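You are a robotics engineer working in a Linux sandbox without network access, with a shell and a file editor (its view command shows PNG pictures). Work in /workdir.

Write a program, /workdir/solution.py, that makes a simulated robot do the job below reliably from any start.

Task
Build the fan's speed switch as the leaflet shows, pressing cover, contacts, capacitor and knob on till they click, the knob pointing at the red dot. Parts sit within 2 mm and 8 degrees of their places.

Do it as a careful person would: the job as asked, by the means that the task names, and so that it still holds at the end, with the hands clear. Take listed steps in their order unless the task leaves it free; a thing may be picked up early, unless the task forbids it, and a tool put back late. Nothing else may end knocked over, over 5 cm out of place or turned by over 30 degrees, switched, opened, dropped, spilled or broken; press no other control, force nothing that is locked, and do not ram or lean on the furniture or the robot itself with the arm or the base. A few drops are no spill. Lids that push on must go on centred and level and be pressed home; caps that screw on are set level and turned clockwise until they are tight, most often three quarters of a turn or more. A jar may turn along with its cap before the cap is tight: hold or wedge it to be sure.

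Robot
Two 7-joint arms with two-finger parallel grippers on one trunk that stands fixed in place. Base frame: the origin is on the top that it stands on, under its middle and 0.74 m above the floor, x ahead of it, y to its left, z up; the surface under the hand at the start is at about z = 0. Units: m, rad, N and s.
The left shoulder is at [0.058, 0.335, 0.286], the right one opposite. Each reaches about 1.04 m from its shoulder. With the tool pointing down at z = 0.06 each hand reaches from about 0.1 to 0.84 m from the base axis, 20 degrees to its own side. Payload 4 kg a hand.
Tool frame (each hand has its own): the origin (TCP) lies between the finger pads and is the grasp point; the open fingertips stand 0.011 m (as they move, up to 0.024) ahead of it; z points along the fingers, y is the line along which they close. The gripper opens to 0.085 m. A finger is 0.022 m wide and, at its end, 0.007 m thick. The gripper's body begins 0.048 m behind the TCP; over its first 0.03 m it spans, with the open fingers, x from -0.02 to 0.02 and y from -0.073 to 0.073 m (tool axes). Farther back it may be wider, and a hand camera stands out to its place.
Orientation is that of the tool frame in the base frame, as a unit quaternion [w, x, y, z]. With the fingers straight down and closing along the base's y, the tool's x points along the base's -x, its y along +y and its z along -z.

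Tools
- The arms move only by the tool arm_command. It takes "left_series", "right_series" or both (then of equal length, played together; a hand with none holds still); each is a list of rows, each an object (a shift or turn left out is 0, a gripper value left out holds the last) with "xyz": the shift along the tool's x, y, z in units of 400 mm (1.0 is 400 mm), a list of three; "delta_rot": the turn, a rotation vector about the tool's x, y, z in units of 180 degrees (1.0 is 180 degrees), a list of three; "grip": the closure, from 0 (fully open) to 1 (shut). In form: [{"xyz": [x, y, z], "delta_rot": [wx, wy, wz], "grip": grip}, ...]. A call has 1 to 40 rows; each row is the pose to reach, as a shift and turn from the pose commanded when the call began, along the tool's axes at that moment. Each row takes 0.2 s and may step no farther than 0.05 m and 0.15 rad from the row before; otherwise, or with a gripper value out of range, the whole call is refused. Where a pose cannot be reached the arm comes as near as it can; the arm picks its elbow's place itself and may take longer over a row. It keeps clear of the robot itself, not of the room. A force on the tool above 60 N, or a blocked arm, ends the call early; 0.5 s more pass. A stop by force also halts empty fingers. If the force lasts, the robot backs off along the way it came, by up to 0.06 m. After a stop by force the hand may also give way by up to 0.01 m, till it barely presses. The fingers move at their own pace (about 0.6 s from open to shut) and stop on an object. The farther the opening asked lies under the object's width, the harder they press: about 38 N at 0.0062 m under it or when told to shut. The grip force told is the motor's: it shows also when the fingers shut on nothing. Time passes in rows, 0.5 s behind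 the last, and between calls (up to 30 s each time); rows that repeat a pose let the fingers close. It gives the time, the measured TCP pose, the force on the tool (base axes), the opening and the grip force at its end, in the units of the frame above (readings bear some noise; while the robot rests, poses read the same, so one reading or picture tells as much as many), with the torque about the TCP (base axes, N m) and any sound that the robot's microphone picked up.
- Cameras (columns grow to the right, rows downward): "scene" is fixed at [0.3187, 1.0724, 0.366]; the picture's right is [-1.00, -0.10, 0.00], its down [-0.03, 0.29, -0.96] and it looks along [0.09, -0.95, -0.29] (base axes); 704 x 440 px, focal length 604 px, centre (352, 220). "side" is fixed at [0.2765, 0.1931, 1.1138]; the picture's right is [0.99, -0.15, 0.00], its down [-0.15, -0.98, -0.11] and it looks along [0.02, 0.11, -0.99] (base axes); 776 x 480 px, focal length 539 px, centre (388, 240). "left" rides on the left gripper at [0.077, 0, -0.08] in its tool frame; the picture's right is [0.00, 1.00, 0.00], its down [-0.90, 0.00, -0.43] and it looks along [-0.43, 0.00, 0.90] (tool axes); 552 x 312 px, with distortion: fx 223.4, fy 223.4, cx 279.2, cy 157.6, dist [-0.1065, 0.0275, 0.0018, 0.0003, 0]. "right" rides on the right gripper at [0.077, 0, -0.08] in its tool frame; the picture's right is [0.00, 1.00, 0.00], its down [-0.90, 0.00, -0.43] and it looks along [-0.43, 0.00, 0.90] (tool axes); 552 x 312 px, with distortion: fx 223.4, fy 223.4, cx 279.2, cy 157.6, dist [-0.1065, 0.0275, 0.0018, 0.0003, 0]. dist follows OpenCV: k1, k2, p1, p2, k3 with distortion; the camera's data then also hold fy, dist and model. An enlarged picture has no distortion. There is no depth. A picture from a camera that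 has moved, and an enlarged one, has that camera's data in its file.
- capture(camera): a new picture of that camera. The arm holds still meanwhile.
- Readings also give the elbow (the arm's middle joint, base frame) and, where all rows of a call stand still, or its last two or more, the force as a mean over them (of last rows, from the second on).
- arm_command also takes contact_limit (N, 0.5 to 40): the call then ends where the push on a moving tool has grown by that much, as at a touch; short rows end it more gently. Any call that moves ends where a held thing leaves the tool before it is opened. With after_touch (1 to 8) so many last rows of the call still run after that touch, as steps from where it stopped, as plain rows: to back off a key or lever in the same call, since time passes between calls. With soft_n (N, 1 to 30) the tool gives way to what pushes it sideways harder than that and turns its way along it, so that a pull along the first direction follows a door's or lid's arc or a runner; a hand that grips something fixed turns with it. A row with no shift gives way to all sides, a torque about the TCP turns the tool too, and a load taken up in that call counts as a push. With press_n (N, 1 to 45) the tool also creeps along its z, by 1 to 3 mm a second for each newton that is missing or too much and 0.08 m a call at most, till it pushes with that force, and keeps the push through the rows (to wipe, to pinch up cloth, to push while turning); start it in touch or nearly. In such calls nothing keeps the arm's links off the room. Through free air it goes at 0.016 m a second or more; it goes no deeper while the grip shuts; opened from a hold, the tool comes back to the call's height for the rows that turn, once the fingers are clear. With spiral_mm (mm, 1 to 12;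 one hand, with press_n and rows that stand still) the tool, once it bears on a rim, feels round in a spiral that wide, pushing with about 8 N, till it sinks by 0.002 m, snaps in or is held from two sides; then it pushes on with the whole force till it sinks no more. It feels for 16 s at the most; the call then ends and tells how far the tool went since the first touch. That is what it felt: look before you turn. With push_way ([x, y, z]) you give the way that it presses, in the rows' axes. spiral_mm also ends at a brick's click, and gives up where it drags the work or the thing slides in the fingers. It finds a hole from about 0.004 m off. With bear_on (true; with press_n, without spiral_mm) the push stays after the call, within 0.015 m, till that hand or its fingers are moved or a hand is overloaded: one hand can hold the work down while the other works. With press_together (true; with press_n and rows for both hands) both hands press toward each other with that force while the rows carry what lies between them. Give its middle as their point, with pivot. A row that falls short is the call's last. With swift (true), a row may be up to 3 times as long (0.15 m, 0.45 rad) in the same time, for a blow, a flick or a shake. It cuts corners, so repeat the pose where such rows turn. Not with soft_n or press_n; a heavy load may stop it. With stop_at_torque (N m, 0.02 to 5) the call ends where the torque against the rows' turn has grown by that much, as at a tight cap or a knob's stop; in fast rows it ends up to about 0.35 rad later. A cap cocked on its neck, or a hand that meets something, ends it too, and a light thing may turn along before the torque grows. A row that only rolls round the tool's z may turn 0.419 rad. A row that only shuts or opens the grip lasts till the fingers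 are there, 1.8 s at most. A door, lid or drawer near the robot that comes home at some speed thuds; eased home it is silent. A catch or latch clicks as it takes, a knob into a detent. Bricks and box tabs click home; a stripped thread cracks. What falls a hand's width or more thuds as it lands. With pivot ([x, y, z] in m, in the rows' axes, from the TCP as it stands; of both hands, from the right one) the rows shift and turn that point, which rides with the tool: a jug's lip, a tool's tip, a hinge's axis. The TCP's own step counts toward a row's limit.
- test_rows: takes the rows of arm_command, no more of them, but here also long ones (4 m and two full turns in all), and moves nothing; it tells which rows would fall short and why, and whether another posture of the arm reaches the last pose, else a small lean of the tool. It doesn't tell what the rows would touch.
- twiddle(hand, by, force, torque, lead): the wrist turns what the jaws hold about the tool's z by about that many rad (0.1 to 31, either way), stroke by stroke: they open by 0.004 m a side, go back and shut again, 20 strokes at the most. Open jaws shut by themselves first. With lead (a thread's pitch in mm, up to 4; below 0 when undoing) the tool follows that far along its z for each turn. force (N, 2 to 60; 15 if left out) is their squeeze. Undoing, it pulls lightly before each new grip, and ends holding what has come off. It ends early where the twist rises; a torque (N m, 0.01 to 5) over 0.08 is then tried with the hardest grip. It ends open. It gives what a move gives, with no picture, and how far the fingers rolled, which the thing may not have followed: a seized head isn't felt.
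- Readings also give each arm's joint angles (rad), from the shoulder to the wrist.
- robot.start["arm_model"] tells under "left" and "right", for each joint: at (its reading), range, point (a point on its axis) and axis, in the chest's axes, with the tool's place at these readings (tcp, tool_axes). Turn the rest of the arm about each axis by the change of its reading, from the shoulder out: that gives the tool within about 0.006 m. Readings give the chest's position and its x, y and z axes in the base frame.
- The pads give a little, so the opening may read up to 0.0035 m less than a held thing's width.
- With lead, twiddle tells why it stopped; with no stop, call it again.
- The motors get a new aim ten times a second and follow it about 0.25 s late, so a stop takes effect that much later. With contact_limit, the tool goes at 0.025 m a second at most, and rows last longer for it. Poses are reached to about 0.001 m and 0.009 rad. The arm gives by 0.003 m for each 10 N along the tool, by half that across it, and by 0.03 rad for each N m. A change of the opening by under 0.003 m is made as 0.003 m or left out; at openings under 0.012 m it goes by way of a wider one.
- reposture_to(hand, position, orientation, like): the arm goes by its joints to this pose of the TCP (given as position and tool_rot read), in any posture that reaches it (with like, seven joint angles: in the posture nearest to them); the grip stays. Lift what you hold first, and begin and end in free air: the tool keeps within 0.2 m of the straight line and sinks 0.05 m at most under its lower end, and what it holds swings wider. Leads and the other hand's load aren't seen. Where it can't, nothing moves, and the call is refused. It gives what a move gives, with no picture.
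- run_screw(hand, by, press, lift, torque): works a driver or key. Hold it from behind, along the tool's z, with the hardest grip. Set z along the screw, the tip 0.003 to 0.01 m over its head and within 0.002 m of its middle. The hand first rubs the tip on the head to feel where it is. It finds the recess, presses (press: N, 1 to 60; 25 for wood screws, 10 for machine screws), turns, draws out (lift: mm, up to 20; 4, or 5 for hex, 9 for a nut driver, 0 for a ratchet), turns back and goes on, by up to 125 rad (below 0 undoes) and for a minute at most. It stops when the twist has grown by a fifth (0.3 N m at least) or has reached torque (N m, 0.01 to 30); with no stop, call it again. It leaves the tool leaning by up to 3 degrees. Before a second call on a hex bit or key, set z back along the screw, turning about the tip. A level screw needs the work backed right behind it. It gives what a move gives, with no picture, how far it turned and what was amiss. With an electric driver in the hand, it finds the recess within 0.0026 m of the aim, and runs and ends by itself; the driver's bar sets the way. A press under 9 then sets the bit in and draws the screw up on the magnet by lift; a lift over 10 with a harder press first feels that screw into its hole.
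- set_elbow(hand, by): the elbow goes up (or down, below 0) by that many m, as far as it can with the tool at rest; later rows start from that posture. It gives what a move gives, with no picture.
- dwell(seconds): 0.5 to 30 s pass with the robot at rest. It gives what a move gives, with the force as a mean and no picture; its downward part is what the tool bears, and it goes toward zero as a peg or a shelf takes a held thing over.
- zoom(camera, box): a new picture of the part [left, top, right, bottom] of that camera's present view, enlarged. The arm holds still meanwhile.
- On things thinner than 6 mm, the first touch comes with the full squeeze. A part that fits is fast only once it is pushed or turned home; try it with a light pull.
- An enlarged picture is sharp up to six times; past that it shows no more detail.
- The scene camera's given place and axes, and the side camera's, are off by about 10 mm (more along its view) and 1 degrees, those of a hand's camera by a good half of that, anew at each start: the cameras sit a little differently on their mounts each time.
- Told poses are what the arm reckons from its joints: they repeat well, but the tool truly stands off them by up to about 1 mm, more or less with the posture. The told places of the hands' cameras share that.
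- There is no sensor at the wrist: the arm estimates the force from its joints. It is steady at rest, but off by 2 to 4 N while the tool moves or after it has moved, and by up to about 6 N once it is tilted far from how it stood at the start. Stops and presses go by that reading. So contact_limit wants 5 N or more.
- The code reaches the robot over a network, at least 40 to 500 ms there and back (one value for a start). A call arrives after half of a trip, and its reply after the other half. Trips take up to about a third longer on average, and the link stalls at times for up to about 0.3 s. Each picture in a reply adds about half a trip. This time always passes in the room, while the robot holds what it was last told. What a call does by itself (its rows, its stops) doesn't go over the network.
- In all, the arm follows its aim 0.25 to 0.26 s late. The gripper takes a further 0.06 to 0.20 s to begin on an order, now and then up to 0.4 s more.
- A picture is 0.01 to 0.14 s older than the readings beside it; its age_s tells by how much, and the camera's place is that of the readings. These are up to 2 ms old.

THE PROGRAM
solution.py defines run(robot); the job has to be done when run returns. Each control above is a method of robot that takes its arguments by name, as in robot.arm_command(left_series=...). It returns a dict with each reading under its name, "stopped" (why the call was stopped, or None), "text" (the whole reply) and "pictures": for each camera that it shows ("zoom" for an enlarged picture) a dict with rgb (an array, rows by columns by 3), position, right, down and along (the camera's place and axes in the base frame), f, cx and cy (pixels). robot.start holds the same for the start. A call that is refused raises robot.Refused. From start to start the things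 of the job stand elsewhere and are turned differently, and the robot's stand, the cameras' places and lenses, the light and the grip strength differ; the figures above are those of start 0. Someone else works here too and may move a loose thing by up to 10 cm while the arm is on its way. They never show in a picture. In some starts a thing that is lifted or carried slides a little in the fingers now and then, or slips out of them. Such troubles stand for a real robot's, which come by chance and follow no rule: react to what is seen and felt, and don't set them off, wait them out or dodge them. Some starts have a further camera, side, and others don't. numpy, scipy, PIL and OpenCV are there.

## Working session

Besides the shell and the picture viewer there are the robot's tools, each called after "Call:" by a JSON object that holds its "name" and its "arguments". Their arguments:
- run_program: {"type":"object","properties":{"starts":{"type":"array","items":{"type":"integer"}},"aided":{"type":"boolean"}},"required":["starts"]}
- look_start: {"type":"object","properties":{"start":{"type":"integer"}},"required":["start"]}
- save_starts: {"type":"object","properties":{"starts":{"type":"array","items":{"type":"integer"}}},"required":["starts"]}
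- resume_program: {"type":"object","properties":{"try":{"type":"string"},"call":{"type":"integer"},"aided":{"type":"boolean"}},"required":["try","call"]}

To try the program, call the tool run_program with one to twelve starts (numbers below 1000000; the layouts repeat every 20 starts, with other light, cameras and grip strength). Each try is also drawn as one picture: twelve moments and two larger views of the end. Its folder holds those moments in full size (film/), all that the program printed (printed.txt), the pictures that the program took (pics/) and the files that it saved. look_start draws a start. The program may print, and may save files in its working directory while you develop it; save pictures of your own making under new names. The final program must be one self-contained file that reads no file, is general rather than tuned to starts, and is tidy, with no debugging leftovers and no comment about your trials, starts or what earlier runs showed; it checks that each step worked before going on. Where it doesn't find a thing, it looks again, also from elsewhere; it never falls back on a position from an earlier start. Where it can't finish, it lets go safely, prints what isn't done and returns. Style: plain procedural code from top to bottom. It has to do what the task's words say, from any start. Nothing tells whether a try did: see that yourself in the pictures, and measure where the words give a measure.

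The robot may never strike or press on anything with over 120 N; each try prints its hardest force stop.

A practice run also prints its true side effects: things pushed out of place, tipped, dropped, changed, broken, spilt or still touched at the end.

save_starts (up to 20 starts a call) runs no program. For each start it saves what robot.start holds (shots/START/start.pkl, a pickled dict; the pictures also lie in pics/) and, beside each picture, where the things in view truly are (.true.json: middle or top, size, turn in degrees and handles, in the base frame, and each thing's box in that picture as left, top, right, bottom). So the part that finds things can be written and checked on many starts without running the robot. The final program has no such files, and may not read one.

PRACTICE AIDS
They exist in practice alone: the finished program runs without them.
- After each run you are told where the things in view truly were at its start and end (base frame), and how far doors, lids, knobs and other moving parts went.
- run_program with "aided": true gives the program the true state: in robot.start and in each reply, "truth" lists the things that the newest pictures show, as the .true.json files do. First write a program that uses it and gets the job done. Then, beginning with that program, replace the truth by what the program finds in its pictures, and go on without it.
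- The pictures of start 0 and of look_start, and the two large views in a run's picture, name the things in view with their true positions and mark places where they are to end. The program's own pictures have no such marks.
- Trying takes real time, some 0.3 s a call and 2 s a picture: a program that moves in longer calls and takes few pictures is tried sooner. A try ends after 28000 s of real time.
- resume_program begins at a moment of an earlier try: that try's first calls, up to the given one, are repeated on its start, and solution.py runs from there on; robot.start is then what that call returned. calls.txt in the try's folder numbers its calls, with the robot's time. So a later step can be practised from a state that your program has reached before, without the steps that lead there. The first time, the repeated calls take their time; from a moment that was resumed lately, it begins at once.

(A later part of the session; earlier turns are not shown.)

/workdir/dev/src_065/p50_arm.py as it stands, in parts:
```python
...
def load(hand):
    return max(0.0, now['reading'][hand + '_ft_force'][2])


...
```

```bash
cd /workdir; sed -n '/===== 9 cover/,$p' runs/066_start704/trace.txt | grep  "parts\|choose\|TROUBLE\|contact_limit" | cut -c1-250 | tail -n +11 | head -24; cat src/p87_fallen.py src/p80_loose.py
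```

```text
    send l pick_up 16  {'contact_limit': 10} to [ 282.6 -282.2   39.4] err [-0.5  0.1 -0.6] F [-0.4, -1.3, 1.5] op 0.0632 el [ 0.236 -0.013  0.453] 0.01 q7 0.494  t 450.1
!!! TROUBLE pick_up the fingers did not get hold of the cover
  parts [('cover', [251.7, -283.4, 3.6], -88, 0.81), ('contact', [171.7, -318.7, 3.5], 89, 0.76), ('contact', [172.1, -262.5, 3.5], 88, 0.7)] 3.1s
  choose pick_up right cost 12.1 gap 69 lean [-0.44 -0.01] rolls [0.82 0.37] 3.8s
    send r pick_up 17  {'contact_limit': 10} to [ 251.3 -275.6   34. ] err [-0.7 -0.1 18.1] F [-0.3, 1.9, 4.6] op 0.0691 el [ 0.269 -0.222  0.635] 0.07 q7 -0.061 ["stopped in row 14 (right hand): the force on the tool changed by as much as was asked;
!!! TROUBLE pick_up the fingers met something on their way down to the cover
  parts [('cover', [252.0, -283.3, 3.5], -88, 0.79), ('contact', [172.5, -262.2, 3.5], 91, 0.74), ('contact', [172.1, -318.3, 3.5], 91, 0.72), ('contact', [171.7, -374.4, 3.5], 91, 0.71), ('knob', [228.3, -361.9, 3.5], -89, 0.56)] 2.3s
  choose pick_up left cost 12.1 gap 69 lean [-0.  0.] rolls [-0.28 -0.17] 7.5s
    send l pick_up 17  {'contact_limit': 10} to [ 251.9 -284.4   32.9] err [ 1.1  0.4 17.1] F [-0.2, 0.3, 3.0] op 0.0697 el [0.229 0.002 0.488] 0.06 q7 0.079 ["stopped in row 15 (left hand): the force on the tool changed by as much as was asked; the 
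!!! TROUBLE pick_up the fingers met something on their way down to the cover
  parts [('contact', [172.2, -375.1, 3.5], 89, 0.8), ('cover', [252.5, -284.2, 3.7], -88, 0.79), ('knob', [228.9, -363.5, 3.6], -91, 0.78), ('contact', [172.7, -319.0, 3.5], 91, 0.72), ('contact', [173.0, -262.6, 3.5], 91, 0.7)] 2.2s
  choose pick_up left cost 12.1 gap 69 lean [0. 0.] rolls [-0.27 -0.17] 2.7s
    send l pick_up 17  {'contact_limit': 10} to [ 252.3 -284.2   32.9] err [ 0.5  0.3 16.9] F [1.2, 0.0, 4.2] op 0.0691 el [0.228 0.002 0.489] 0.06 q7 0.086 ["stopped in row 15 (left hand): the force on the tool changed by as much as was asked; the c
!!! TROUBLE pick_up the fingers met something on their way down to the cover
  parts [('contact', [171.6, -375.1, 3.5], 89, 0.79), ('cover', [252.3, -284.3, 3.8], -88, 0.78), ('knob', [228.4, -363.6, 3.6], -91, 0.77), ('contact', [172.2, -318.9, 3.5], 89, 0.74), ('contact', [172.6, -262.5, 3.5], 89, 0.73)] 2.1s
  choose pick_up left cost 16.1 gap 69 lean [0. 0.] rolls [-0.27 -0.17] 2.6s
    send l pick_up 17  {'contact_limit': 10} to [ 252.8 -284.2   33. ] err [-0.3 -0.4 16.8] F [0.0, 0.1, 3.6] op 0.0697 el [0.225 0.    0.489] 0.06 q7 0.098 ["stopped in row 15 (left hand): the force on the tool changed by as much as was asked; the c
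!!! TROUBLE pick_up the fingers met something on their way down to the cover
  parts [('cover', [252.2, -284.2, 3.7], -88, 0.79), ('knob', [228.5, -363.5, 3.6], -91, 0.76), ('contact', [172.4, -318.9, 3.5], 89, 0.75), ('contact', [172.7, -262.6, 3.5], 89, 0.72), ('contact', [173.1, -375.1, 3.5], 91, 0.62)] 2.2s
  choose pick_up right cost 20.1 gap 69 lean [-0.44 -0.01] rolls [0.82 0.37] 8.3s
    send r pick_up 17  {'contact_limit': 10} to [ 251.1 -275.4   34.1] err [-0.  -0.3 18.1] F [-0.7, 0.6, 3.7] op 0.0691 el [ 0.262 -0.217  0.637] 0.06 q7 -0.03 ["stopped in row 14 (right hand): the force on the tool changed by as much as was asked; 
!!! TROUBLE pick_up the fingers met something on their way down to the cover
  parts [('cover', [252.2, -283.9, 3.6], -89, 0.78), ('contact', [172.2, -318.9, 3.5], 88, 0.74), ('contact', [172.6, -262.7, 3.5], 88, 0.73), ('contact', [171.7, -375.1, 3.5], 91, 0.7)] 2.3s
  choose pick_up right cost 20.2 gap 69 lean [-0.44 -0.01] rolls [0.82 0.37] 2.4s


# ---------------------------------------------------------------- parts that have fallen

TOPPLED = 0.6
# The tool's pitches before and after a toppled part is turned: back, the camera comes down; forward, the plug box.
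TURNS = [pitches[::order] for pitches in ((-0.55, 0.85), (-0.6, 0.6), (-0.45, 0.75), (-0.3, 0.9)) for order in (1, -1)]
# The bulk of the hand, as boxes in the tool's axes: x from and to, half the width, and the z where each begins.
HAND_BOXES = ((-0.02, 0.02, 0.073, -0.048), (-0.056, 0.1, 0.045, -0.078))


def middle_of(kind):
    return KINDS[kind]['size'][2] / 2 * MM * UP


def is_small(kind):
    return max(KINDS[kind]['size']) < 100


def resting(kind, rotation, place):
    """A part so turned, with its middle over a place and its lowest point at that place's height."""
    lowest = (KINDS[kind]['shape']['edges'] @ rotation[2]).min()
    return pose((*(place - rotation @ middle_of(kind))[:2], place[2] - lowest), rotation)


def stray_places(view, kind, parts, near):
    """The ground under patches of this kind's tints that nothing known accounts for: first those near, of its size."""
    known = [view['fingers'], *placed_things(now['foot']), *map(thing, parts)]
    if 'grey' in KINDS[kind]['tints']:
        known.append((FITTINGS, now['foot']))
    tints, free = tint_masks(view), (distance_to(silhouette(view, known)) > 5) & view['shown']
    width, depth, height = np.array(KINDS[kind]['size']) * MM
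    places = []
    for patch in patches(tinted(tints, kind) & free):
        level = ground_level(view, tints, patch)
        misfit = abs(np.log(patch.sum() * MOSAIC_CELL ** 2 / (width * max(depth, height))))
        if level is not None and misfit < 1.8:
            spots = on_plane(view, np.argwhere(patch)[:, ::-1], level + min(depth, height) / 2)
            middle = (spots.min(0) + spots.max(0))[:2] / 2
            places.append((misfit + 10 * np.linalg.norm(middle - near[:2]), np.r_[middle, level]))
    return [place for _, place in sorted(places, key=lambda entry: entry[0])]


def any_pose(views, kind, place):
    """The pose near a place that fits a part best to all the pictures, however it is turned, and its quality."""
    shape, size = KINDS[kind]['shape'], max(KINDS[kind]['size']) * MM
    step = np.clip(size / 14, 1.4 * MM, 3 * MM)
    faces = Rotation.create_group('O').as_matrix()
    rotations = [turn(yaw * UP) @ face for yaw in np.arange(0, np.pi / 2, 2 * step / size) for face in faces]
    if is_small(kind):
        rotations += list(Rotation.random(2000, 0).as_matrix())
        heights = np.arange(0, 9 * MM, step)
    else:
        rotations = [R for R in [*rotations, *Rotation.random(40000, 0).as_matrix()] if tilt_of(R) < TOPPLED]
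        heights = np.arange(0, (DECK + 6) * MM, step) - place[2]
    guesses, span = [resting(kind, R, place) for R in rotations], 14 * MM + size / 5
    shifts = np.concatenate([grid((span, 0, 0), (0, span, 0), step) + z * UP for z in heights])
    scores = sum(edge_scores(view, shape, guesses, shifts, step, count=100) for view in views)
    built, fits = [(FITTINGS, now['foot']), *placed_things(now['foot'])], []
    for i in np.argsort(-scores.max(1))[:24]:
        T, qualities = shifted(guesses[i], shifts[scores[i].argmax()]), []
        for play, view in product(step * np.array([1, 0.5, 0.25, 0.15]), views):
            reach = np.clip(play * view['f'] / project(view, place)[1], 1.5, 14)
            T, quality = refine(view, shape, T, T, np.repeat((play, 4 * play / size), 3), [view['fingers'], *built],
                                (reach, reach), 250)
            T = raised(T, max(0.0, resting(kind, T[:3, :3], place)[2, 3] + heights[0] - 1.5 * MM - T[2, 3]))
            qualities.append(quality)
        fits.append((T, np.mean(qualities[-len(views):])))
    return max(fits, key=lambda fit: fit[1])


def print_brightness(view, T):
    """How bright the capacitor's broad face toward the camera is high up, where its print stands."""
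    side = np.sign(apply(inverse(T), view['camera'][:3, 3])[1])
    band = np.array([[(x, 10 * side, z) for x in range(-14, 15)] for z in range(19, 23)])
    return colours_at(view, apply(T, band * MM)).mean()


def settled(views, kind, T, level):
    """Decides what the edges leave open: which end is up, and whether a small part stands flat."""
    twin = T @ pose(2 * middle_of(kind), turn((np.pi, 0, 0)))
    if kind == 'spring':
        T = min(T, twin, key=tilt_of)
    if kind == 'capacitor':
        T = max(T, twin, key=lambda P: sum(print_brightness(view, P) for view in views))
    if is_small(kind) and tilt_of(T) < 0.22:
        T = upright(*apply(T, middle_of(kind))[:2], level, yaw_of(T))
    return pointed(views[-1], kind, T)


def examine(kind, place):
    """The part of this kind that lies at a place, however it is turned, as seen from three sides. None if none does."""
    hand, views = now['hand'], []
    for _ in range(3):
        go_over(hand, place, 0.11, FULL_OPENING, elsewhere(*[heading_of(view['tool']) for view in views]))
        views.append(look_at(hand, [place + middle_of(kind)], (38 + max(KINDS[kind]['size']) / 3) * MM))
    T, quality = any_pose(views, kind, place)
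    agreements = [tint_agreement(view, tinted(tint_masks(view), kind), dict(kind=kind, pose=T),
                                 silhouette(view, [view['fingers']])) for view in views]
    if quality * np.median(agreements) < 0.36:
        return None
    return dict(kind=kind, pose=settled(views, kind, T, place[2]), score=1.0)


def look_for_fallen(kind, place, *shunned):
    """Surveys a place. While a part of this kind is missing or in doubt, examines what might be it."""
    before = [part['pose'][:3, 3] for part in now['loose']]
    view = survey(place, *shunned)
    sure = [part for part in now['loose']
            if part['score'] > 0.6 or any(np.linalg.norm(part['pose'][:3, 3] - old) < 3 * MM for old in before)]
    if sum(part['kind'] == kind for part in sure) >= wanted(kind):
        return
    for stray in stray_places(view, kind, sure, place)[:3]:
        part = examine(kind, stray)
        if part:
            middle = apply(part['pose'], middle_of(kind))
            now['loose'] = [part] + [known for known in now['loose']
                                     if np.linalg.norm((known['pose'][:3, 3] - middle)[:2]) > 10 * MM]
            return


def hand_room(T, gap, points):
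    """How far the fingers stay from the points, or a third of that for the rest of the hand."""
    x, y, z = apply(inverse(T), points).T
    return min(finger_room(T, gap, points), *[np.max([low - x, x - high, abs(y) - half, z - front], 0).min() / 3
                                              for low, high, half, front in HAND_BOXES])


def wrist_strain(hand, T):
    """A cost for a leaning hand that rolls to the wrist's limit, or comes in line with its forearm and would flip."""
    direction = bearing(hand, wrist_of(T))[1]
    outward = np.arcsin(T[:2, 2] @ (np.cos(direction), np.sin(direction)))
    return (50 * max(0.0, outward + 0.4 - elbow_up(hand, T)[5])
            + 30 * max(0.0, abs(wrist_roll(hand, T)) + np.linalg.norm(lean_of(T)) - 2.9))


def righting_grips(part):
    """The grips about which a toppled part can be turned toward upright, or be moved as it lies.
    Each is the tool's pose, the fingers' gap, and the part's rotation afterwards."""
    kind, T = part['kind'], part['pose']
    width, depth, height = np.array(KINDS[kind]['size']) * MM
    middle = apply(T, (0.62 if kind in KEYS else 0.5) * height * UP)
    turns = [(0, 0)] + [np.array(pitches) * min(1, tilt_of(T) / np.ptp(pitches)) for pitches in TURNS]
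    for heading, (first, last) in product(np.arange(0, 2 * np.pi, np.pi / (12 if width == depth else 2)), turns):
        closing = T[:3, :3] @ turn(heading * UP)[:, 1]
        across = unit(np.cross(UP, closing))
        R = np.c_[across, closing, np.cross(across, closing)] @ turn((0, first, 0))
        righted = DOWN @ turn((0, last, 0)) @ R.T @ T[:3, :3]
        if abs(closing[2]) < 0.3 and tilt_of(righted) < tilt_of(T) - abs(last - first) + 0.3:
            gap = np.hypot(width * np.sin(heading), depth * np.cos(heading)) + 8 * MM
            yield pose(middle - (finger_reach(gap) - MM) * R[:, 2], R), gap, righted


def stand_up_options(part, tried):
    """The ways to take a toppled part to a free place of a tray. If it stays toppled, it is to lie along the bench."""
    points = points_of([(FOOT, now['foot']), *placed_things(now['foot']), *map(thing, now['loose'])])
    spots = [spot for spot in now['vacant']
             if abs(spot[2] - TRAY_FLOOR) < MM and np.linalg.norm(points - spot, axis=1).min() > 25 * MM]

    def awkward(T, gap):
        return (5 * lean_of(T) @ lean_of(T) + 3 * max(0.0, 3 - hand_room(T, gap, points) / MM)
                + 100 * max(0.0, depth_on_bench(wrist_of(T)) - 0.1))

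    grips = [(awkward(start, gap) + 20 * abs(start[2, 1]) + 12 * tilt_of(righted)
              + sum(10 * max(0.0, 1 - np.linalg.norm(difference(old, start)[3:]) / 0.3) for old in tried),
              start, gap, righted) for start, gap, righted in righting_grips(part)
             if any(within_reach(hand, start) for hand in filter(has_room, HANDS))]
    grips, options = sorted(grips, key=lambda grip: grip[0])[:24], []
    for (cost, start, gap, righted), spot, yaw in product(grips, spots, ALL_ROUND):
        goal = resting(part['kind'], turn(yaw * UP) @ righted, spot)
        end, crosswise = goal @ inverse(part['pose']) @ start, abs(goal[:3, 2] @ now['bench'][:3, 1])
        cost += awkward(end, gap) + 10 * np.linalg.norm(spot - start[:3, 3]) + 4 * crosswise
        options += ways_to([start, end], cost, gap=gap, goal=goal)
    for option in options:
        option['cost'] += sum(wrist_strain(option['hand'], T) for T in option['poses'])
    return options


def stand_up(part, tried):
    """Sets a toppled part down on a free place of a tray, turned toward upright as far as the hand has room."""
    kind = part['kind']
    forget(part)
    now['lost'][kind].append(part['pose'][:3, 3])
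    option = choose(stand_up_options(part, tried), 'stand the %s up' % kind)
    hand, start = option['hand'], option['poses'][0]
    tried.append(start)
    travel(hand, start, option['gap'])
    feel_down(hand, start, 8)
    if tool_pose(hand)[2, 3] > start[2, 3] + max(3, min(KINDS[kind]['size']) / 4) * MM:
        raise Trouble('the fingers met something on their way down to the fallen %s' % kind)
    set_fingers(hand, 0, touching=True)
    if opening(hand) < option['gap'] - 15 * MM:
        set_fingers(hand, option['gap'], touching=True)
        raise Trouble('the fingers did not get hold of the fallen %s' % kind)
    now['held'] = dict(kind=kind, hold=inverse(tool_pose(hand)) @ part['pose'], source=option['goal'],
                       width=opening(hand))
    now['lost'][kind].pop()
    put_back(hand)


def hand_for(place):
    """The hand that is to look at a place: the working one, unless the other reaches it better."""
    def awkward(hand):
        return max(0.0, abs(bearing(hand, place)[0] - 0.42) - 0.18) + 0.02 * (hand != now['hand'])
    return min(filter(has_room, HANDS), key=awkward, default=now['hand'])


def survey(place, *shunned):
    """Looks at a square of the table, and notes the loose parts that lie there now. Gives the mosaic."""
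    hand, half = hand_for(place), 0.15
    take_over(hand)
    go_over(hand, place, gap=FULL_OPENING, dislike=elsewhere(*shunned))
    view = mosaic(hand, place, half)
    found = parts_in(view)
    now['loose'] = found + [part for part in now['loose'] if abs(part['pose'][:2, 3] - place[:2]).max() > half - 0.02
                            and all(np.linalg.norm(part['pose'][:2, 3] - new['pose'][:2, 3]) > 0.01 for new in found)]
    return view


def lies_on_foot(part):
    return part['pose'][2, 3] > DECK / 2 * MM


def best_known(kind, least):
    """The surest loose part of this kind, or first one that lies on the foot; None if none scores enough."""
    known = [part for part in now['loose'] if part['kind'] == kind and part['score'] > least]
    if not known:
        return None
    part = max(known, key=lambda part: part['score'] + lies_on_foot(part))
    if KINDS[kind]['period'] == np.pi and np.cos(yaw_of(part['pose']) - yaw_of(now['bench'])) < 0:
        part['pose'] = turned(part['pose'], np.pi)
    return part


def find_part(kind):
    """A loose part of this kind, or None. Looks where something is expected, then all round from other sides."""
    while now['lost'][kind] or (now['unseen'] and not best_known(kind, 0.46)):
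        place = (now['lost'][kind] or now['unseen']).pop()
        if now['fallen']:
            look_for_fallen(kind, place)
        else:
            survey(place)
    ring = [apply(now['bench'], (x, y, 0)) for y in (0, -0.18, 0.12) for x in (0, -0.22, 0.22, -0.42, 0.42)]
    for place in [*now['trays'], *ring]:
        if best_known(kind, 0):
            break
        try:
            now['fallen'] = True
            look_for_fallen(kind, place, heading_of(now['aim'][now['hand']]))
        except Trouble:
            continue
    return best_known(kind, 0)


def forget(part):
    now['loose'] = [known for known in now['loose'] if known is not part]


def sight_part(hand, part, span, least=0.0):
    """Measures a loose part from where the hand stands, and gives the fit's quality. A long part is sought farther."""
    kind, T = part['kind'], part['pose']
    along = span * (1 + KINDS[kind]['size'][0] / 60) * T[:3, 0]
    view = look_at(hand, np.r_[corners_of(kind, T) + along, corners_of(kind, T) - along], span)
    guesses = [turned(T, yaw) for yaw in (0, -0.02, 0.02, -0.04, 0.04, -0.06, 0.06)]
    T, quality = locate(view, KINDS[kind]['shape'], guesses, grid(along, span * T[:3, 1], 0.6 * MM), 0.6 * MM,
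                        ON_GROUND, [view['fingers'], (FITTINGS, now['foot']), *placed_things(now['foot'])])
    if quality < max(0.42, least):
        raise Trouble('the %s is not where it was' % kind)
    part['pose'] = pointed(view, kind, T)
    return quality
```

```bash
cd /workdir; cat src/p30_parts.py; ls runs/066_start704/pics | tail -5; cat dev/logm.py | head -20
```

```text
# ---------------------------------------------------------------- the parts and the leaflet's steps

DECK, POST_TOP, POST_X, POST_Y, DIAL, KNOB_TOP = 24.0, 50.0, (-39, -13, 13, 39), -45.0, (58.0, 51.0), 18.7
TRAY_FLOOR, TRAY_DISTANCE, TRAY_DEPTH, TRAY_COLOUR = 3.5 * MM, 0.24, 0.02, (150, 170, 145)
FRONT_AND_BACK, SIDES, ALL_ROUND = (0, np.pi), (np.pi / 2, -np.pi / 2), np.arange(12) * np.pi / 6


def socket(width, depth, x, y, height, wall, lead):
    rims = ((wall, 0), (wall, height), (lead, height), (0, height - 1.25), (0, 0))
    return solid(*[oblong(width + 2 * out, depth + 2 * out, DECK + z, x=x, y=y) for out, z in rims])


def foot_fittings():
    """What stands on the fan foot: posts, latch channel, sockets, the knob's shaft and its dial."""
    posts = [solid(oblong(4, 8, DECK, x=x, y=POST_Y), oblong(4, 8, POST_TOP - 1.4, x=x, y=POST_Y),
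                   oblong(1.2, 5.2, POST_TOP, x=x, y=POST_Y)) for x in POST_X]
    contacts = [socket(12.5, 14.5, x, 11, 7, 2.3, 1.3) for x in POST_X[1:]]
    shaft = solid(*[circle(r, z, *DIAL, corners=16) for r, z in ((3, DECK), (3, 35.7), (1.8, 36.9))])
    ticks = [marking(oblong(4.5, 0.9, DECK, x=23) @ turn((0, 0, k * np.pi / 6)).T + (*DIAL, 0)) for k in range(12)]
    return joined(*posts, socket(104.6, 10.6, 0, -21, 4, 2.1, 2.1), *contacts, socket(38.6, 20.6, -56, 49, 8, 2.5, 1.3),
                  shaft, *ticks)


def foot_outline():
    outline = oblong(188, 161, DECK, 21)
    outline[:, 0] *= 1 + outline[:, 1] / 2100
    return marking(outline)


def key_shape(dots):
    rims = ((0, 3), (0.1, 22.4), (0.5, 23.9), (1.6, 25), (3.1, 25.4))
    body = solid(*[oblong(15.9 - 2 * inset, 25.1 - 2 * inset, z, 4.9 - inset) for inset, z in rims], sharp=0.7)
    marks = [circle(1.85, 25.4, y=5.2 * (i - (dots - 1) / 2), corners=16) for i in range(dots)]
    marks = marks or [circle(3.6, 25.4, corners=16), circle(2.55, 25.4, corners=16)]
    return joined(solid(oblong(20, 29, 0, 3), oblong(20, 29, 3, 3)), body, *map(marking, marks))


def bar_shape():
    return joined(box(104, 10, 0, 2), box(104, 2.3, 2, 10.2), *[box(13, 2.3, 10.2, 15.9, x=x) for x in POST_X])


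def cover_shape():
    return joined(solid(oblong(120, 57, 0, 4), oblong(120, 57, 19.8, 4)),
                  *[marking(oblong(17.2, 26.2, 19.8, 4, x=x, y=-8)) for x in POST_X])


def contact_shape():
    return joined(box(12, 14, 0, 15.6), *[box(7, 0.9, 15.6, 23.5, y=y) for y in (3.5, -3.5)])


def knob_shape():
    return joined(solid(circle(15.7, 0), circle(15.6, 17.2), circle(14.05, KNOB_TOP), sharp=0.5),
                  marking(oblong(2.7, 12, KNOB_TOP, y=-7)))


FITTINGS = foot_fittings()
FOOT = joined(FITTINGS, foot_outline())
KEYS = {'red key': 'red', 'white key': 'grey', 'yellow key': 'yellow', 'blue key': 'blue'}

# period: the turn after which the part looks the same; grips: the tool's headings at which it can be held;
# width: its width between the fingers; tip: the height of the fingertips over its underside.
# The knob has twelve facets, and is held by two of them: held by its corners, it would roll in the fingers.
KINDS = {
    'latch bar': dict(shape=bar_shape(), size=(104, 10, 16), period=np.pi, tints='grey dark',
                      grips=FRONT_AND_BACK, width=2.4, tip=6),
    'spring': dict(shape=solid(circle(6.05, 0.8), circle(6.05, 12), circle(5, 12), circle(5, 0.8)),
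                   size=(12, 12, 13), period=0, tints='grey dark', grips=FRONT_AND_BACK, width=12, tip=4),
    'cover': dict(shape=cover_shape(), size=(120, 57, 20), period=2 * np.pi, tints='grey',
                  grips=FRONT_AND_BACK, width=57, tip=9.5),
    'contact': dict(shape=contact_shape(), size=(12, 14, 24), period=np.pi, tints='brown yellow',
                    grips=SIDES, width=12, tip=10),
    'capacitor': dict(shape=box(38.1, 20.1, 0, 27.8), size=(38, 20, 29), period=np.pi, tints='grey dark',
                      grips=FRONT_AND_BACK, width=20, tip=13),
    'knob': dict(shape=knob_shape(), size=(32, 32, 19), period=2 * np.pi, tints='cream glare',
                 grips=ALL_ROUND + np.pi / 12, width=31, tip=5),
    **{key: dict(shape=key_shape(dots), size=(20, 29, 25), period=np.pi, tints=tint,
                 grips=FRONT_AND_BACK, width=25, tip=10) for dots, (key, tint) in enumerate(KEYS.items())},
}

# place: on the foot; entry: the height over it at which the part meets its guide; guided: the height at which it
# can be let go; release: how far the fingers have room to open; thumbs: their gap for pressing it home.
STEPS = [
    dict(kind='latch bar', place=(0, -21, DECK), entry=4, guided=1.4, release=6),
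    *[dict(kind='spring', place=(x, POST_Y, DECK), entry=26, guided=17, release=4) for x in POST_X],
    *[dict(kind=key, place=(x, POST_Y, DECK + 13), entry=13, guided=5, release=6) for key, x in zip(KEYS, POST_X)],
    dict(kind='cover', place=(0, -37, DECK), entry=38, guided=5, release=6, thumbs=47),
    *[dict(kind='contact', place=(x, 11, DECK), entry=7, guided=3.6, release=3.2, thumbs=0) for x in POST_X[1:]],
    dict(kind='capacitor', place=(-56, 49, DECK), entry=8, guided=6.4, release=6, thumbs=0),
    dict(kind='knob', place=(*DIAL, DECK), entry=13, guided=6, release=6, thumbs=0),
]
423_zoom.png
424_zoom.json
424_zoom.png
430_zoom.json
430_zoom.png
import sys,pickle,cv2,numpy as np
L=pickle.load(open(sys.argv[1],'rb')); cols=int(sys.argv[2]); w=int(sys.argv[3]); idx=eval(sys.argv[4])
ims=[]
for i in idx:
    im=L[i]['pic']['rgb'][...,::-1]; im=cv2.resize(im,(w,int(w*0.5707)),interpolation=cv2.INTER_AREA if w<552 else cv2.INTER_CUBIC)
    cv2.putText(im,f"{i} {L[i]['tag']}",(3,12),0,0.45,(0,255,255),1); ims.append(im)
while len(ims)%cols: ims.append(np.zeros_like(ims[0]))
cv2.imwrite('/workdir/dev/m.png',np.vstack([np.hstack(ims[i:i+cols]) for i in range(0,len(ims),cols)]))
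```

```bash
cd /workdir; cat src/p75_find.py; python - <<'EOF'
import pickle,cv2,numpy as np
L=pickle.load(open('runs/066_start704/log.pkl','rb'))
ims=[]
for i,e in enumerate(L):
    if e['tag']=='mosaic' and i>=71:
        im=cv2.imdecode(e['view']['jpg'],1)[...,::-1].copy(); im=cv2.resize(im,(420,420),interpolation=cv2.INTER_AREA); cv2.putText(im,str(i),(4,20),0,0.7,(0,255,255),2); ims.append(im)
cv2.imwrite('dev/m.png',np.vstack([np.hstack(ims[:3]),np.hstack(ims[3:6])]))
EOF
```

```text
# ---------------------------------------------------------------- finding the loose parts

ON_GROUND = (3 * MM, 3 * MM, 0.3 * MM, 0.001, 0.001, 0.05)


def corners_of(kind, T):
    width, depth, height = KINDS[kind]['size']
    return box_corners(T, width, depth, 0, height)


def thing(part):
    return KINDS[part['kind']]['shape'], part['pose']


def wanted(kind):
    """How many parts of this kind have yet to go on the foot."""
    return sum(step['kind'] == kind for step in STEPS if step not in now['placed'])


def tinted(tints, kind):
    return np.any([tints[tint] for tint in KINDS[kind]['tints'].split()], 0)


def tint_agreement(view, mask, part, blind):
    """How well the mask of its tints fills a part's outline and ends there (0 to 1)."""
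    cell = project(view, part['pose'][:3, 3])[1] / view['f']
    away = distance_to(silhouette(view, [thing(part)])) * cell
    inside, outside = away == 0, (away > 2 * MM) & (away < 5 * MM) & ~blind
    overhang = distance_to(mask | blind)[inside].max(initial=0) * cell
    if not outside.any() or blind[inside].mean() > 0.15 or overhang > 9.5 * MM:
        return 0.0
    return min(1.0, mask[inside].mean() / 0.55) * (1 - mask[outside].mean())


def ground_level(view, tints, patch):
    """The height of what a patch of a mosaic lies on: a tray, the table or the foot. None for anything else."""
    away = distance_to(patch) * MOSAIC_CELL
    ring = (away > 1 * MM) & (away < 8 * MM)
    middle = on_plane(view, np.argwhere(patch).mean(0)[::-1], DECK * MM)
    on_foot = abs(apply(inverse(now['foot']), middle)[:2]).max() < 0.1
    levels = {'green': TRAY_FLOOR, 'wood': 0.0, **({'teal': DECK * MM} if on_foot else {})}
    tint = max(levels, key=lambda tint: tints[tint][ring].sum())
    return levels[tint] if tints[tint][ring].mean() > 0.25 else None


def patches(mask):
    """The patches of a mask that are wider than mere fringes."""
    for operation, size in ((cv2.MORPH_CLOSE, 5), (cv2.MORPH_OPEN, 7)):
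        disc = cv2.getStructuringElement(cv2.MORPH_ELLIPSE, (size, size))
        mask = cv2.morphologyEx(mask.astype(np.uint8), operation, disc)
    count, labels, stats, _ = cv2.connectedComponentsWithStats(mask)
    return [labels == i for i in range(1, count) if stats[i, cv2.CC_STAT_AREA] > 100]


def fit_patch(view, kind, patch, level):
    """Poses of a part of this kind on a patch, with their qualities."""
    if level is None:
        return []
    shape, size, period = [KINDS[kind][key] for key in ('shape', 'size', 'period')]
    spots = on_plane(view, np.argwhere(patch)[:, ::-1], level + size[2] / 2 * MM)[:, :2]
    middle = (spots.min(0) + spots.max(0)) / 2
    share = patch.sum() / max(1, silhouette(view, [(shape, upright(*middle, level, 0))]).sum())
    if not 0.2 < share < 4:
        return []
    span = np.maximum(np.ptp(spots, axis=0) - min(size[:2]) * MM, 0) / 2 + 6 * MM
    if max(size) > 100:
        span = np.minimum(span, 20 * MM)
    yaws = np.linspace(0, period, int(period * max(size[:2]) / 1.8) + 1, endpoint=False)
    guesses, shifts = [upright(*middle, level, yaw) for yaw in yaws], grid((span[0], 0, 0), (0, span[1], 0), 1.2 * MM)
    return fits_of(view, shape, guesses, shifts, 1.2 * MM, ON_GROUND, [view['fingers']], 12 if max(size) > 100 else 4)


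def parts_in(view):
    """The loose parts that a mosaic shows, the surest first."""
    built = [(FITTINGS, now['foot']), *placed_things(now['foot'])]
    blind = (distance_to(silhouette(view, [view['fingers'], *built])) < 5) | ~view['shown']
    tints, candidates, parts = tint_masks(view), [], []
    for kind in filter(wanted, KINDS):
        mask = tinted(tints, kind) & ~blind
        for patch in patches(mask):
            for T, quality in fit_patch(view, kind, patch, ground_level(view, tints, patch)):
                if quality > 0.35 and in_picture(view, project(view, corners_of(kind, T))[0], 0).all():
                    part = {'kind': kind, 'pose': pointed(view, kind, T)}
                    candidates.append({**part, 'score': quality * tint_agreement(view, mask, part, blind)})
    for part in sorted(candidates, key=lambda part: -part['score']):
        outline, taken = silhouette(view, [thing(part)]), silhouette(view, map(thing, parts))
        if (part['score'] > 0.36 and (outline & taken).sum() < 0.4 * outline.sum()
                and sum(known['kind'] == part['kind'] for known in parts) < wanted(part['kind'])):
            parts.append(part)
    return parts
```

View /workdir/dev/m.png

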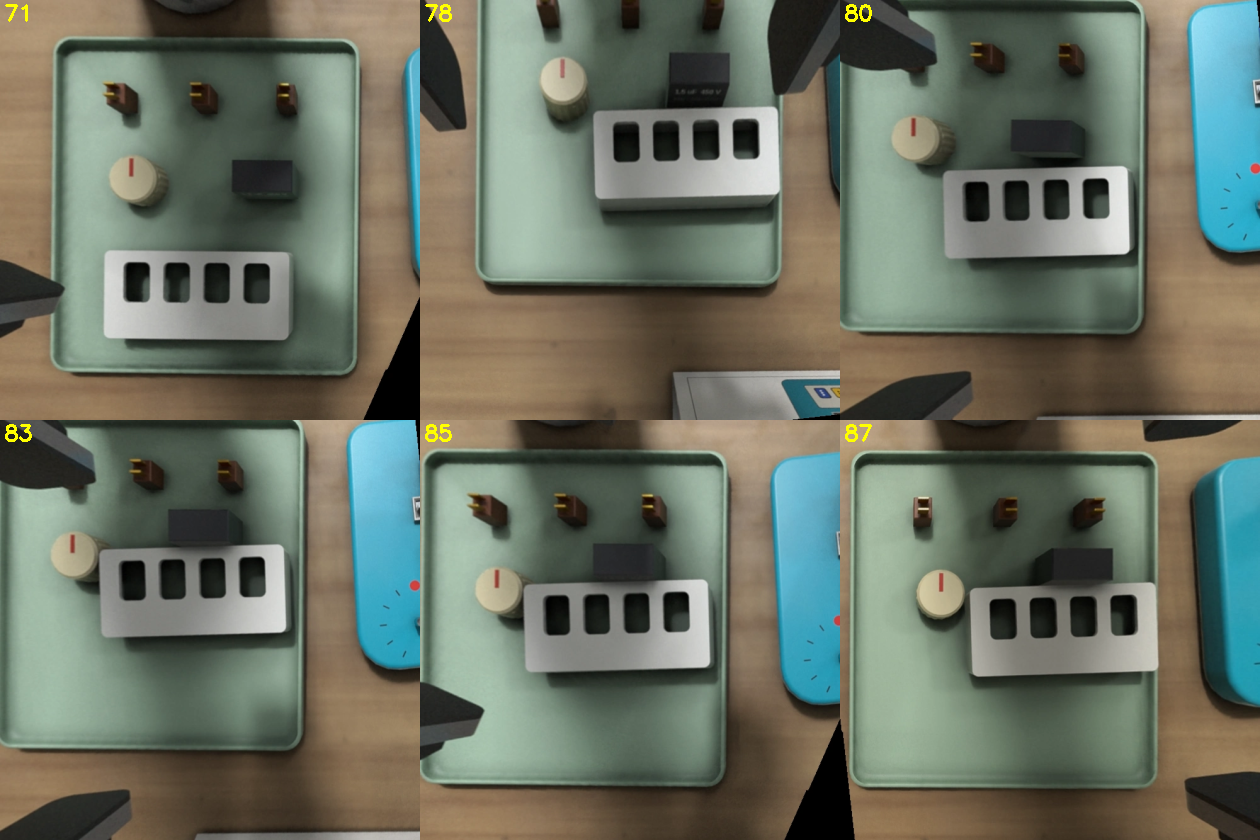

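```bash
cd /workdir; cat src/p90_fit.py; grep -n "def sight_held" -B22 -A22 src/p*.py | grep -v "^src/p90" | cut -d- -f3- | head -70; for f in runs/0{41,45,46,48,59,66}_*/trace.txt; do sed -n '/===== 9 cover/,/===== 10/p' $f | grep "choose pick_up" | grep -o "lean \[[^]]*\]"; done | tr -d '-' | tr -s ' ' | sort | uniq -c
```

```text
# ---------------------------------------------------------------- setting a part in

TILTS = (-0.4, -0.28, -0.16, 0.16, 0.28, 0.4)


def hold_in(view, kind, hold, gap):
    """The held part's pose in a picture and its quality. The more it has sunk or swung, the better it has to fit."""
    shape, tool = KINDS[kind]['shape'], view['tool']
    gripped, pad = tool @ hold, tool @ pose((0, 0, finger_reach(gap) - 5 * MM))
    fits = []
    for sunk, swings, spread in ((0, 0, 0.05 * MM), (1.2 * MM, 0, 0.6 * MM), (4 * MM, 10, 1 * MM)):
        guesses = [nudged(pad, (0, 0, 0, 0, 0.03 * k, 0)) @ inverse(pad) @ gripped for k in range(-swings, swings + 1)]
        shifts = grid(0.6 * MM * tool[:3, 0], 0.5 * MM * tool[:3, 1], 0.6 * MM)
        shifts = np.concatenate([shifts - z * UP for z in np.arange(0, 2 * sunk + 1e-6, 0.6 * MM)])
        turns = abs(hold[:3, :3].T) @ (0.02, 0.03 if swings else 0.003, 0.02)
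        spreads = np.r_[0.5 * MM, 0.5 * MM, spread, turns]
        fits += fits_of(view, shape, guesses, shifts, 0.6 * MM, spreads, [view['fingers']])

    def merit(fit):
        change = difference(gripped, fit[0])
        swung = abs((hold[:3, :3] @ change[3:])[1])
        return fit[1] - min(0.13, 0.04 * np.linalg.norm(change[:3]) / MM) - min(0.15, swung)
    return max(fits, key=merit)


def sight_held(hand):
    """Measures how the part sits in the fingers. If no such pose fits, it may be cocked or have slid up."""
    held, kind, gap = now['held'], now['held']['kind'], opening(hand)
    view = look_at(hand, corners_of(kind, tool_pose(hand) @ held['hold']), 6 * MM)
    T, quality = hold_in(view, kind, held['hold'], gap)
    if quality < 0.4:
        pad = pose((0, 0, finger_reach(gap) - 5 * MM))
        others = [nudged(pad, (0, 0, 0, roll, 0, 0)) @ inverse(pad) @ held['hold'] for roll in SLANTS[1:]]
        others += [raised(held['hold'], -rise * MM) for rise in (2.5, 5)]
        T, quality = max((hold_in(view, kind, hold, gap) for hold in others), key=lambda fit: fit[1])
        if quality < 0.55:
            raise Trouble('the %s is not to be made out in the fingers' % kind)
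    held['hold'] = inverse(view['tool']) @ pointed(view, kind, T)


def sight_foot(hand, step, span):
    """Measures the foot round the step's place. Tells whether it still stands about where it did."""
    margin = (25 + 0.6 * max(KINDS[step['kind']]['size'])) * MM
    view = look_at(hand, apply(now['foot'], np.array([step['place'], (0, 0, DECK)]) * MM), margin)
    T, quality = locate(view, FITTINGS, [now['foot']], grid((span, 0, 0), (0, span, 0), 0.6 * MM), 0.6 * MM,
                        (2 * MM, 2 * MM, 1 * MM, 0.002, 0.002, 0.01),
                        [view['fingers'], *held_things(hand), *placed_things(now['foot'])])
    if quality > 0.5:
        now['foot'] = upright(*T[:3, 3], yaw_of(T))
    return quality > 0.5


def tool_for(step, height):
    """The tool's pose that brings the held part to a height (mm) over its place."""
    return raised(now['foot'] @ seat_of(step), height * MM) @ inverse(now['held']['hold'])


def is_guided(hand, step):
    """Whether the held part has gone far enough down, without being pushed aside."""
    error = (tool_pose(hand) - tool_for(step, step['guided']))[:3, 3]
    return now['snapped'] or (error[2] < 0 and np.linalg.norm(error[:2]) < 3.5 * MM)


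def hover(hand, step):
    """Carries the held part to just over its guide, and measures both there."""
    for _ in range(3):
        travel(hand, tool_for(step, step['entry'] + 12))
        if sight_foot(hand, step, 4 * MM):
            if feel_down(hand, tool_for(step, step['entry'] + 5), 10):
                lift_clear(hand)
                sight_held(hand)
                continue
            sight_held(hand)
            if sight_foot(hand, step, 2 * MM):
                return
        find_foot(hand)
    raise Trouble('the %s could not be brought over its place' % step['kind'])


def set_in(hand, step):
    """Lowers the held part onto its place, feeling for it if it catches on the rim, and lets go."""
    hover(hand, step)
    feel_down(hand, tool_for(step, -0.5), 10, 2.5 * MM)
    if not is_guided(hand, step):
        press(hand, 12, -UP, spiral_mm=2.5)
    if not is_guided(hand, step):
        raise Trouble('the %s does not go in' % step['kind'])
    let_go(hand, step['release'] * MM)


def sits_right(hand, step, height):
    """Whether a picture from where the hand stands shows the part in its place, at most a height (mm) over it.
    If it fits the picture clearly better beside its place, on its guide or tilted, that pose is noted."""
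    seat, kind = now['foot'] @ seat_of(step), step['kind']
    shape, view = KINDS[kind]['shape'], look_at(hand, corners_of(kind, seat), 8 * MM)
    others = [view['fingers'], (FITTINGS, now['foot']), *placed_things(now['foot'], but=step)]
    T, quality = locate(view, shape, [raised(seat, z * MM) for z in np.arange(0, height + 0.1, 0.7)], np.zeros((1, 3)),
                        0.5 * MM, (0.1 * MM, 0.1 * MM, 1 * MM, 0.02, 0.02, 0.05), others)
    guesses = [raised(seat, z * MM) for z in np.linspace(0, min(step['entry'], 14), 5)]
    guesses += [nudged(guesses[2], (0, 0, 0, *tilt * axis, 0)) for axis in np.eye(2) for tilt in TILTS]
    astray, better = locate(view, shape, guesses, grid(8 * MM * seat[:3, 0], 8 * MM * seat[:3, 1], 0.7 * MM), 0.7 * MM,
                            (1 * MM, 1 * MM, 1 * MM, 0.04, 0.04, 0.05), others)
    (here, depth), (there, _) = [project(view, corners_of(kind, P)) for P in (T, astray)]
    apart = (np.linalg.norm(there - here, axis=1) * depth).mean() / view['f']
    if better > max(0.55, quality + 0.1) and apart > 1.2 * MM:
        now['astray'] = astray
        return False
    error = abs(difference(seat, pointed(view, kind, T)))
    return quality > 0.42 and error[:2].max() < 1.5 * MM and error[2] < (height + 2) * MM and error[3:].max() < 0.12


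def look_from(step, dislike):
    """Takes the working hand's camera to another side of the step's place, and measures the foot from there."""
    hand = now['hand']
    go_over(hand, apply(now['foot'], seat_of(step)[:3, 3]), 0.1, FULL_OPENING, dislike)
    if not sight_foot(hand, step, 4 * MM):
        find_foot(hand)
        sight_foot(hand, step, 4 * MM)


def is_in_place(step, height):
    """Whether the part is seen in its place, from one side or from two more. The bar shows that only from its side."""
    hand, headings, now['astray'] = now['hand'], [], None
    if step['kind'] == 'latch bar':
        look_from(step, lambda heading: abs(np.cos(heading - yaw_of(now['foot']))))
    while not sits_right(hand, step, height):
        if len(headings) == 2:
            return False
        headings.append(heading_of(now['aim'][hand]))
        look_from(step, elsewhere(*headings))
    return True


def thumbs_on(step, heading, pitch):
    """The tool with its fingertips on the middle of the part's top, in the foot's axes."""
    T = tips_at(KINDS[step['kind']]['size'][2] * MM, heading, pitch, step['thumbs'] * MM)
    return seat_of(step) @ shifted(T, 7 * MM * np.sign(T[2, 0].round(2)) * T[:3, 0] * (1, 1, 0))


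def press_home(step):
    """Presses on the part's top with the fingertips, harder and harder, till it snaps in. False if no part is there."""
    options = []
    for heading in FRONT_AND_BACK if step['thumbs'] else FRONT_AND_BACK + SIDES:
        for pitch in PITCHES if heading in FRONT_AND_BACK else (0,):
            T = now['foot'] @ thumbs_on(step, heading, pitch)
            options += ways_to([T], 60 * abs(pitch) + effort(now['hand'], now['aim'][now['hand']], T),
                               thumbs=thumbs_on(step, heading, pitch))
    option = choose(options, 'press the %s home' % step['kind'])
    hand = option['hand']
    travel(hand, now['foot'] @ option['thumbs'], step['thumbs'] * MM)
    if not sight_foot(hand, step, 4 * MM):
        find_foot(hand)
        raise Trouble('the foot is not where it was')
    if not feel_down(hand, raised(now['foot'] @ option['thumbs'], -8 * MM), 7, 3.5 * MM):
        return False
    for force in (16, 24, 30, 35, 40, 45):
        if not now['snapped']:
            press(hand, force, -give(hand))
    if not now['snapped']:
        send(hand, [shifted(now['aim'][hand], -give(hand) * (55 - load(hand)))] * 4, touching=True)
    lift_clear(hand)
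    if not now['snapped']:
        raise Trouble('the %s does not snap in' % step['kind'])
    return True


def aim_knob(step):
    """Turns the knob, while it is still loose on its shaft, till it is seen to point at the red dot."""
    for _ in range(3):
        hand = now['hand']
        sight_foot(hand, step, 4 * MM)
        seat = now['foot'] @ seat_of(step)
        view = look_at(hand, corners_of('knob', seat), 8 * MM)
        T, quality = locate(view, KINDS['knob']['shape'], [raised(seat, z * MM) for z in range(step['guided'])],
                            np.zeros((1, 3)), 0.5 * MM, (0.3 * MM, 0.3 * MM, 1 * MM, 0.001, 0.001, 0.001),
                            [view['fingers']])
        if quality < 0.42 or abs(pointer_turn(view, T)) < 0.045 or now['snapped']:
            return
        pick_up(dict(kind='knob', pose=pointed(view, 'knob', T)), step, [])
        hand, hold = now['hand'], now['held']['hold']
        goal = upright(*(now['aim'][hand] @ hold)[:3, 3], yaw_of(seat)) @ inverse(hold)
        slide(hand, goal, touching=True, stop_at_torque=0.3)
        let_go(hand, step['release'] * MM)
     24 lean [ 0. 0.]
     26 lean [0. 0.]
      1 lean [0.01 0.24]
      1 lean [0.11 0. ]
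      1 lean [0.22 0.01]
      3 lean [0.44 0.01]sed: can't read runs/041_*/trace.txt: No such file or directory
sed: can't read runs/048_*/trace.txt: No such file or directory
```

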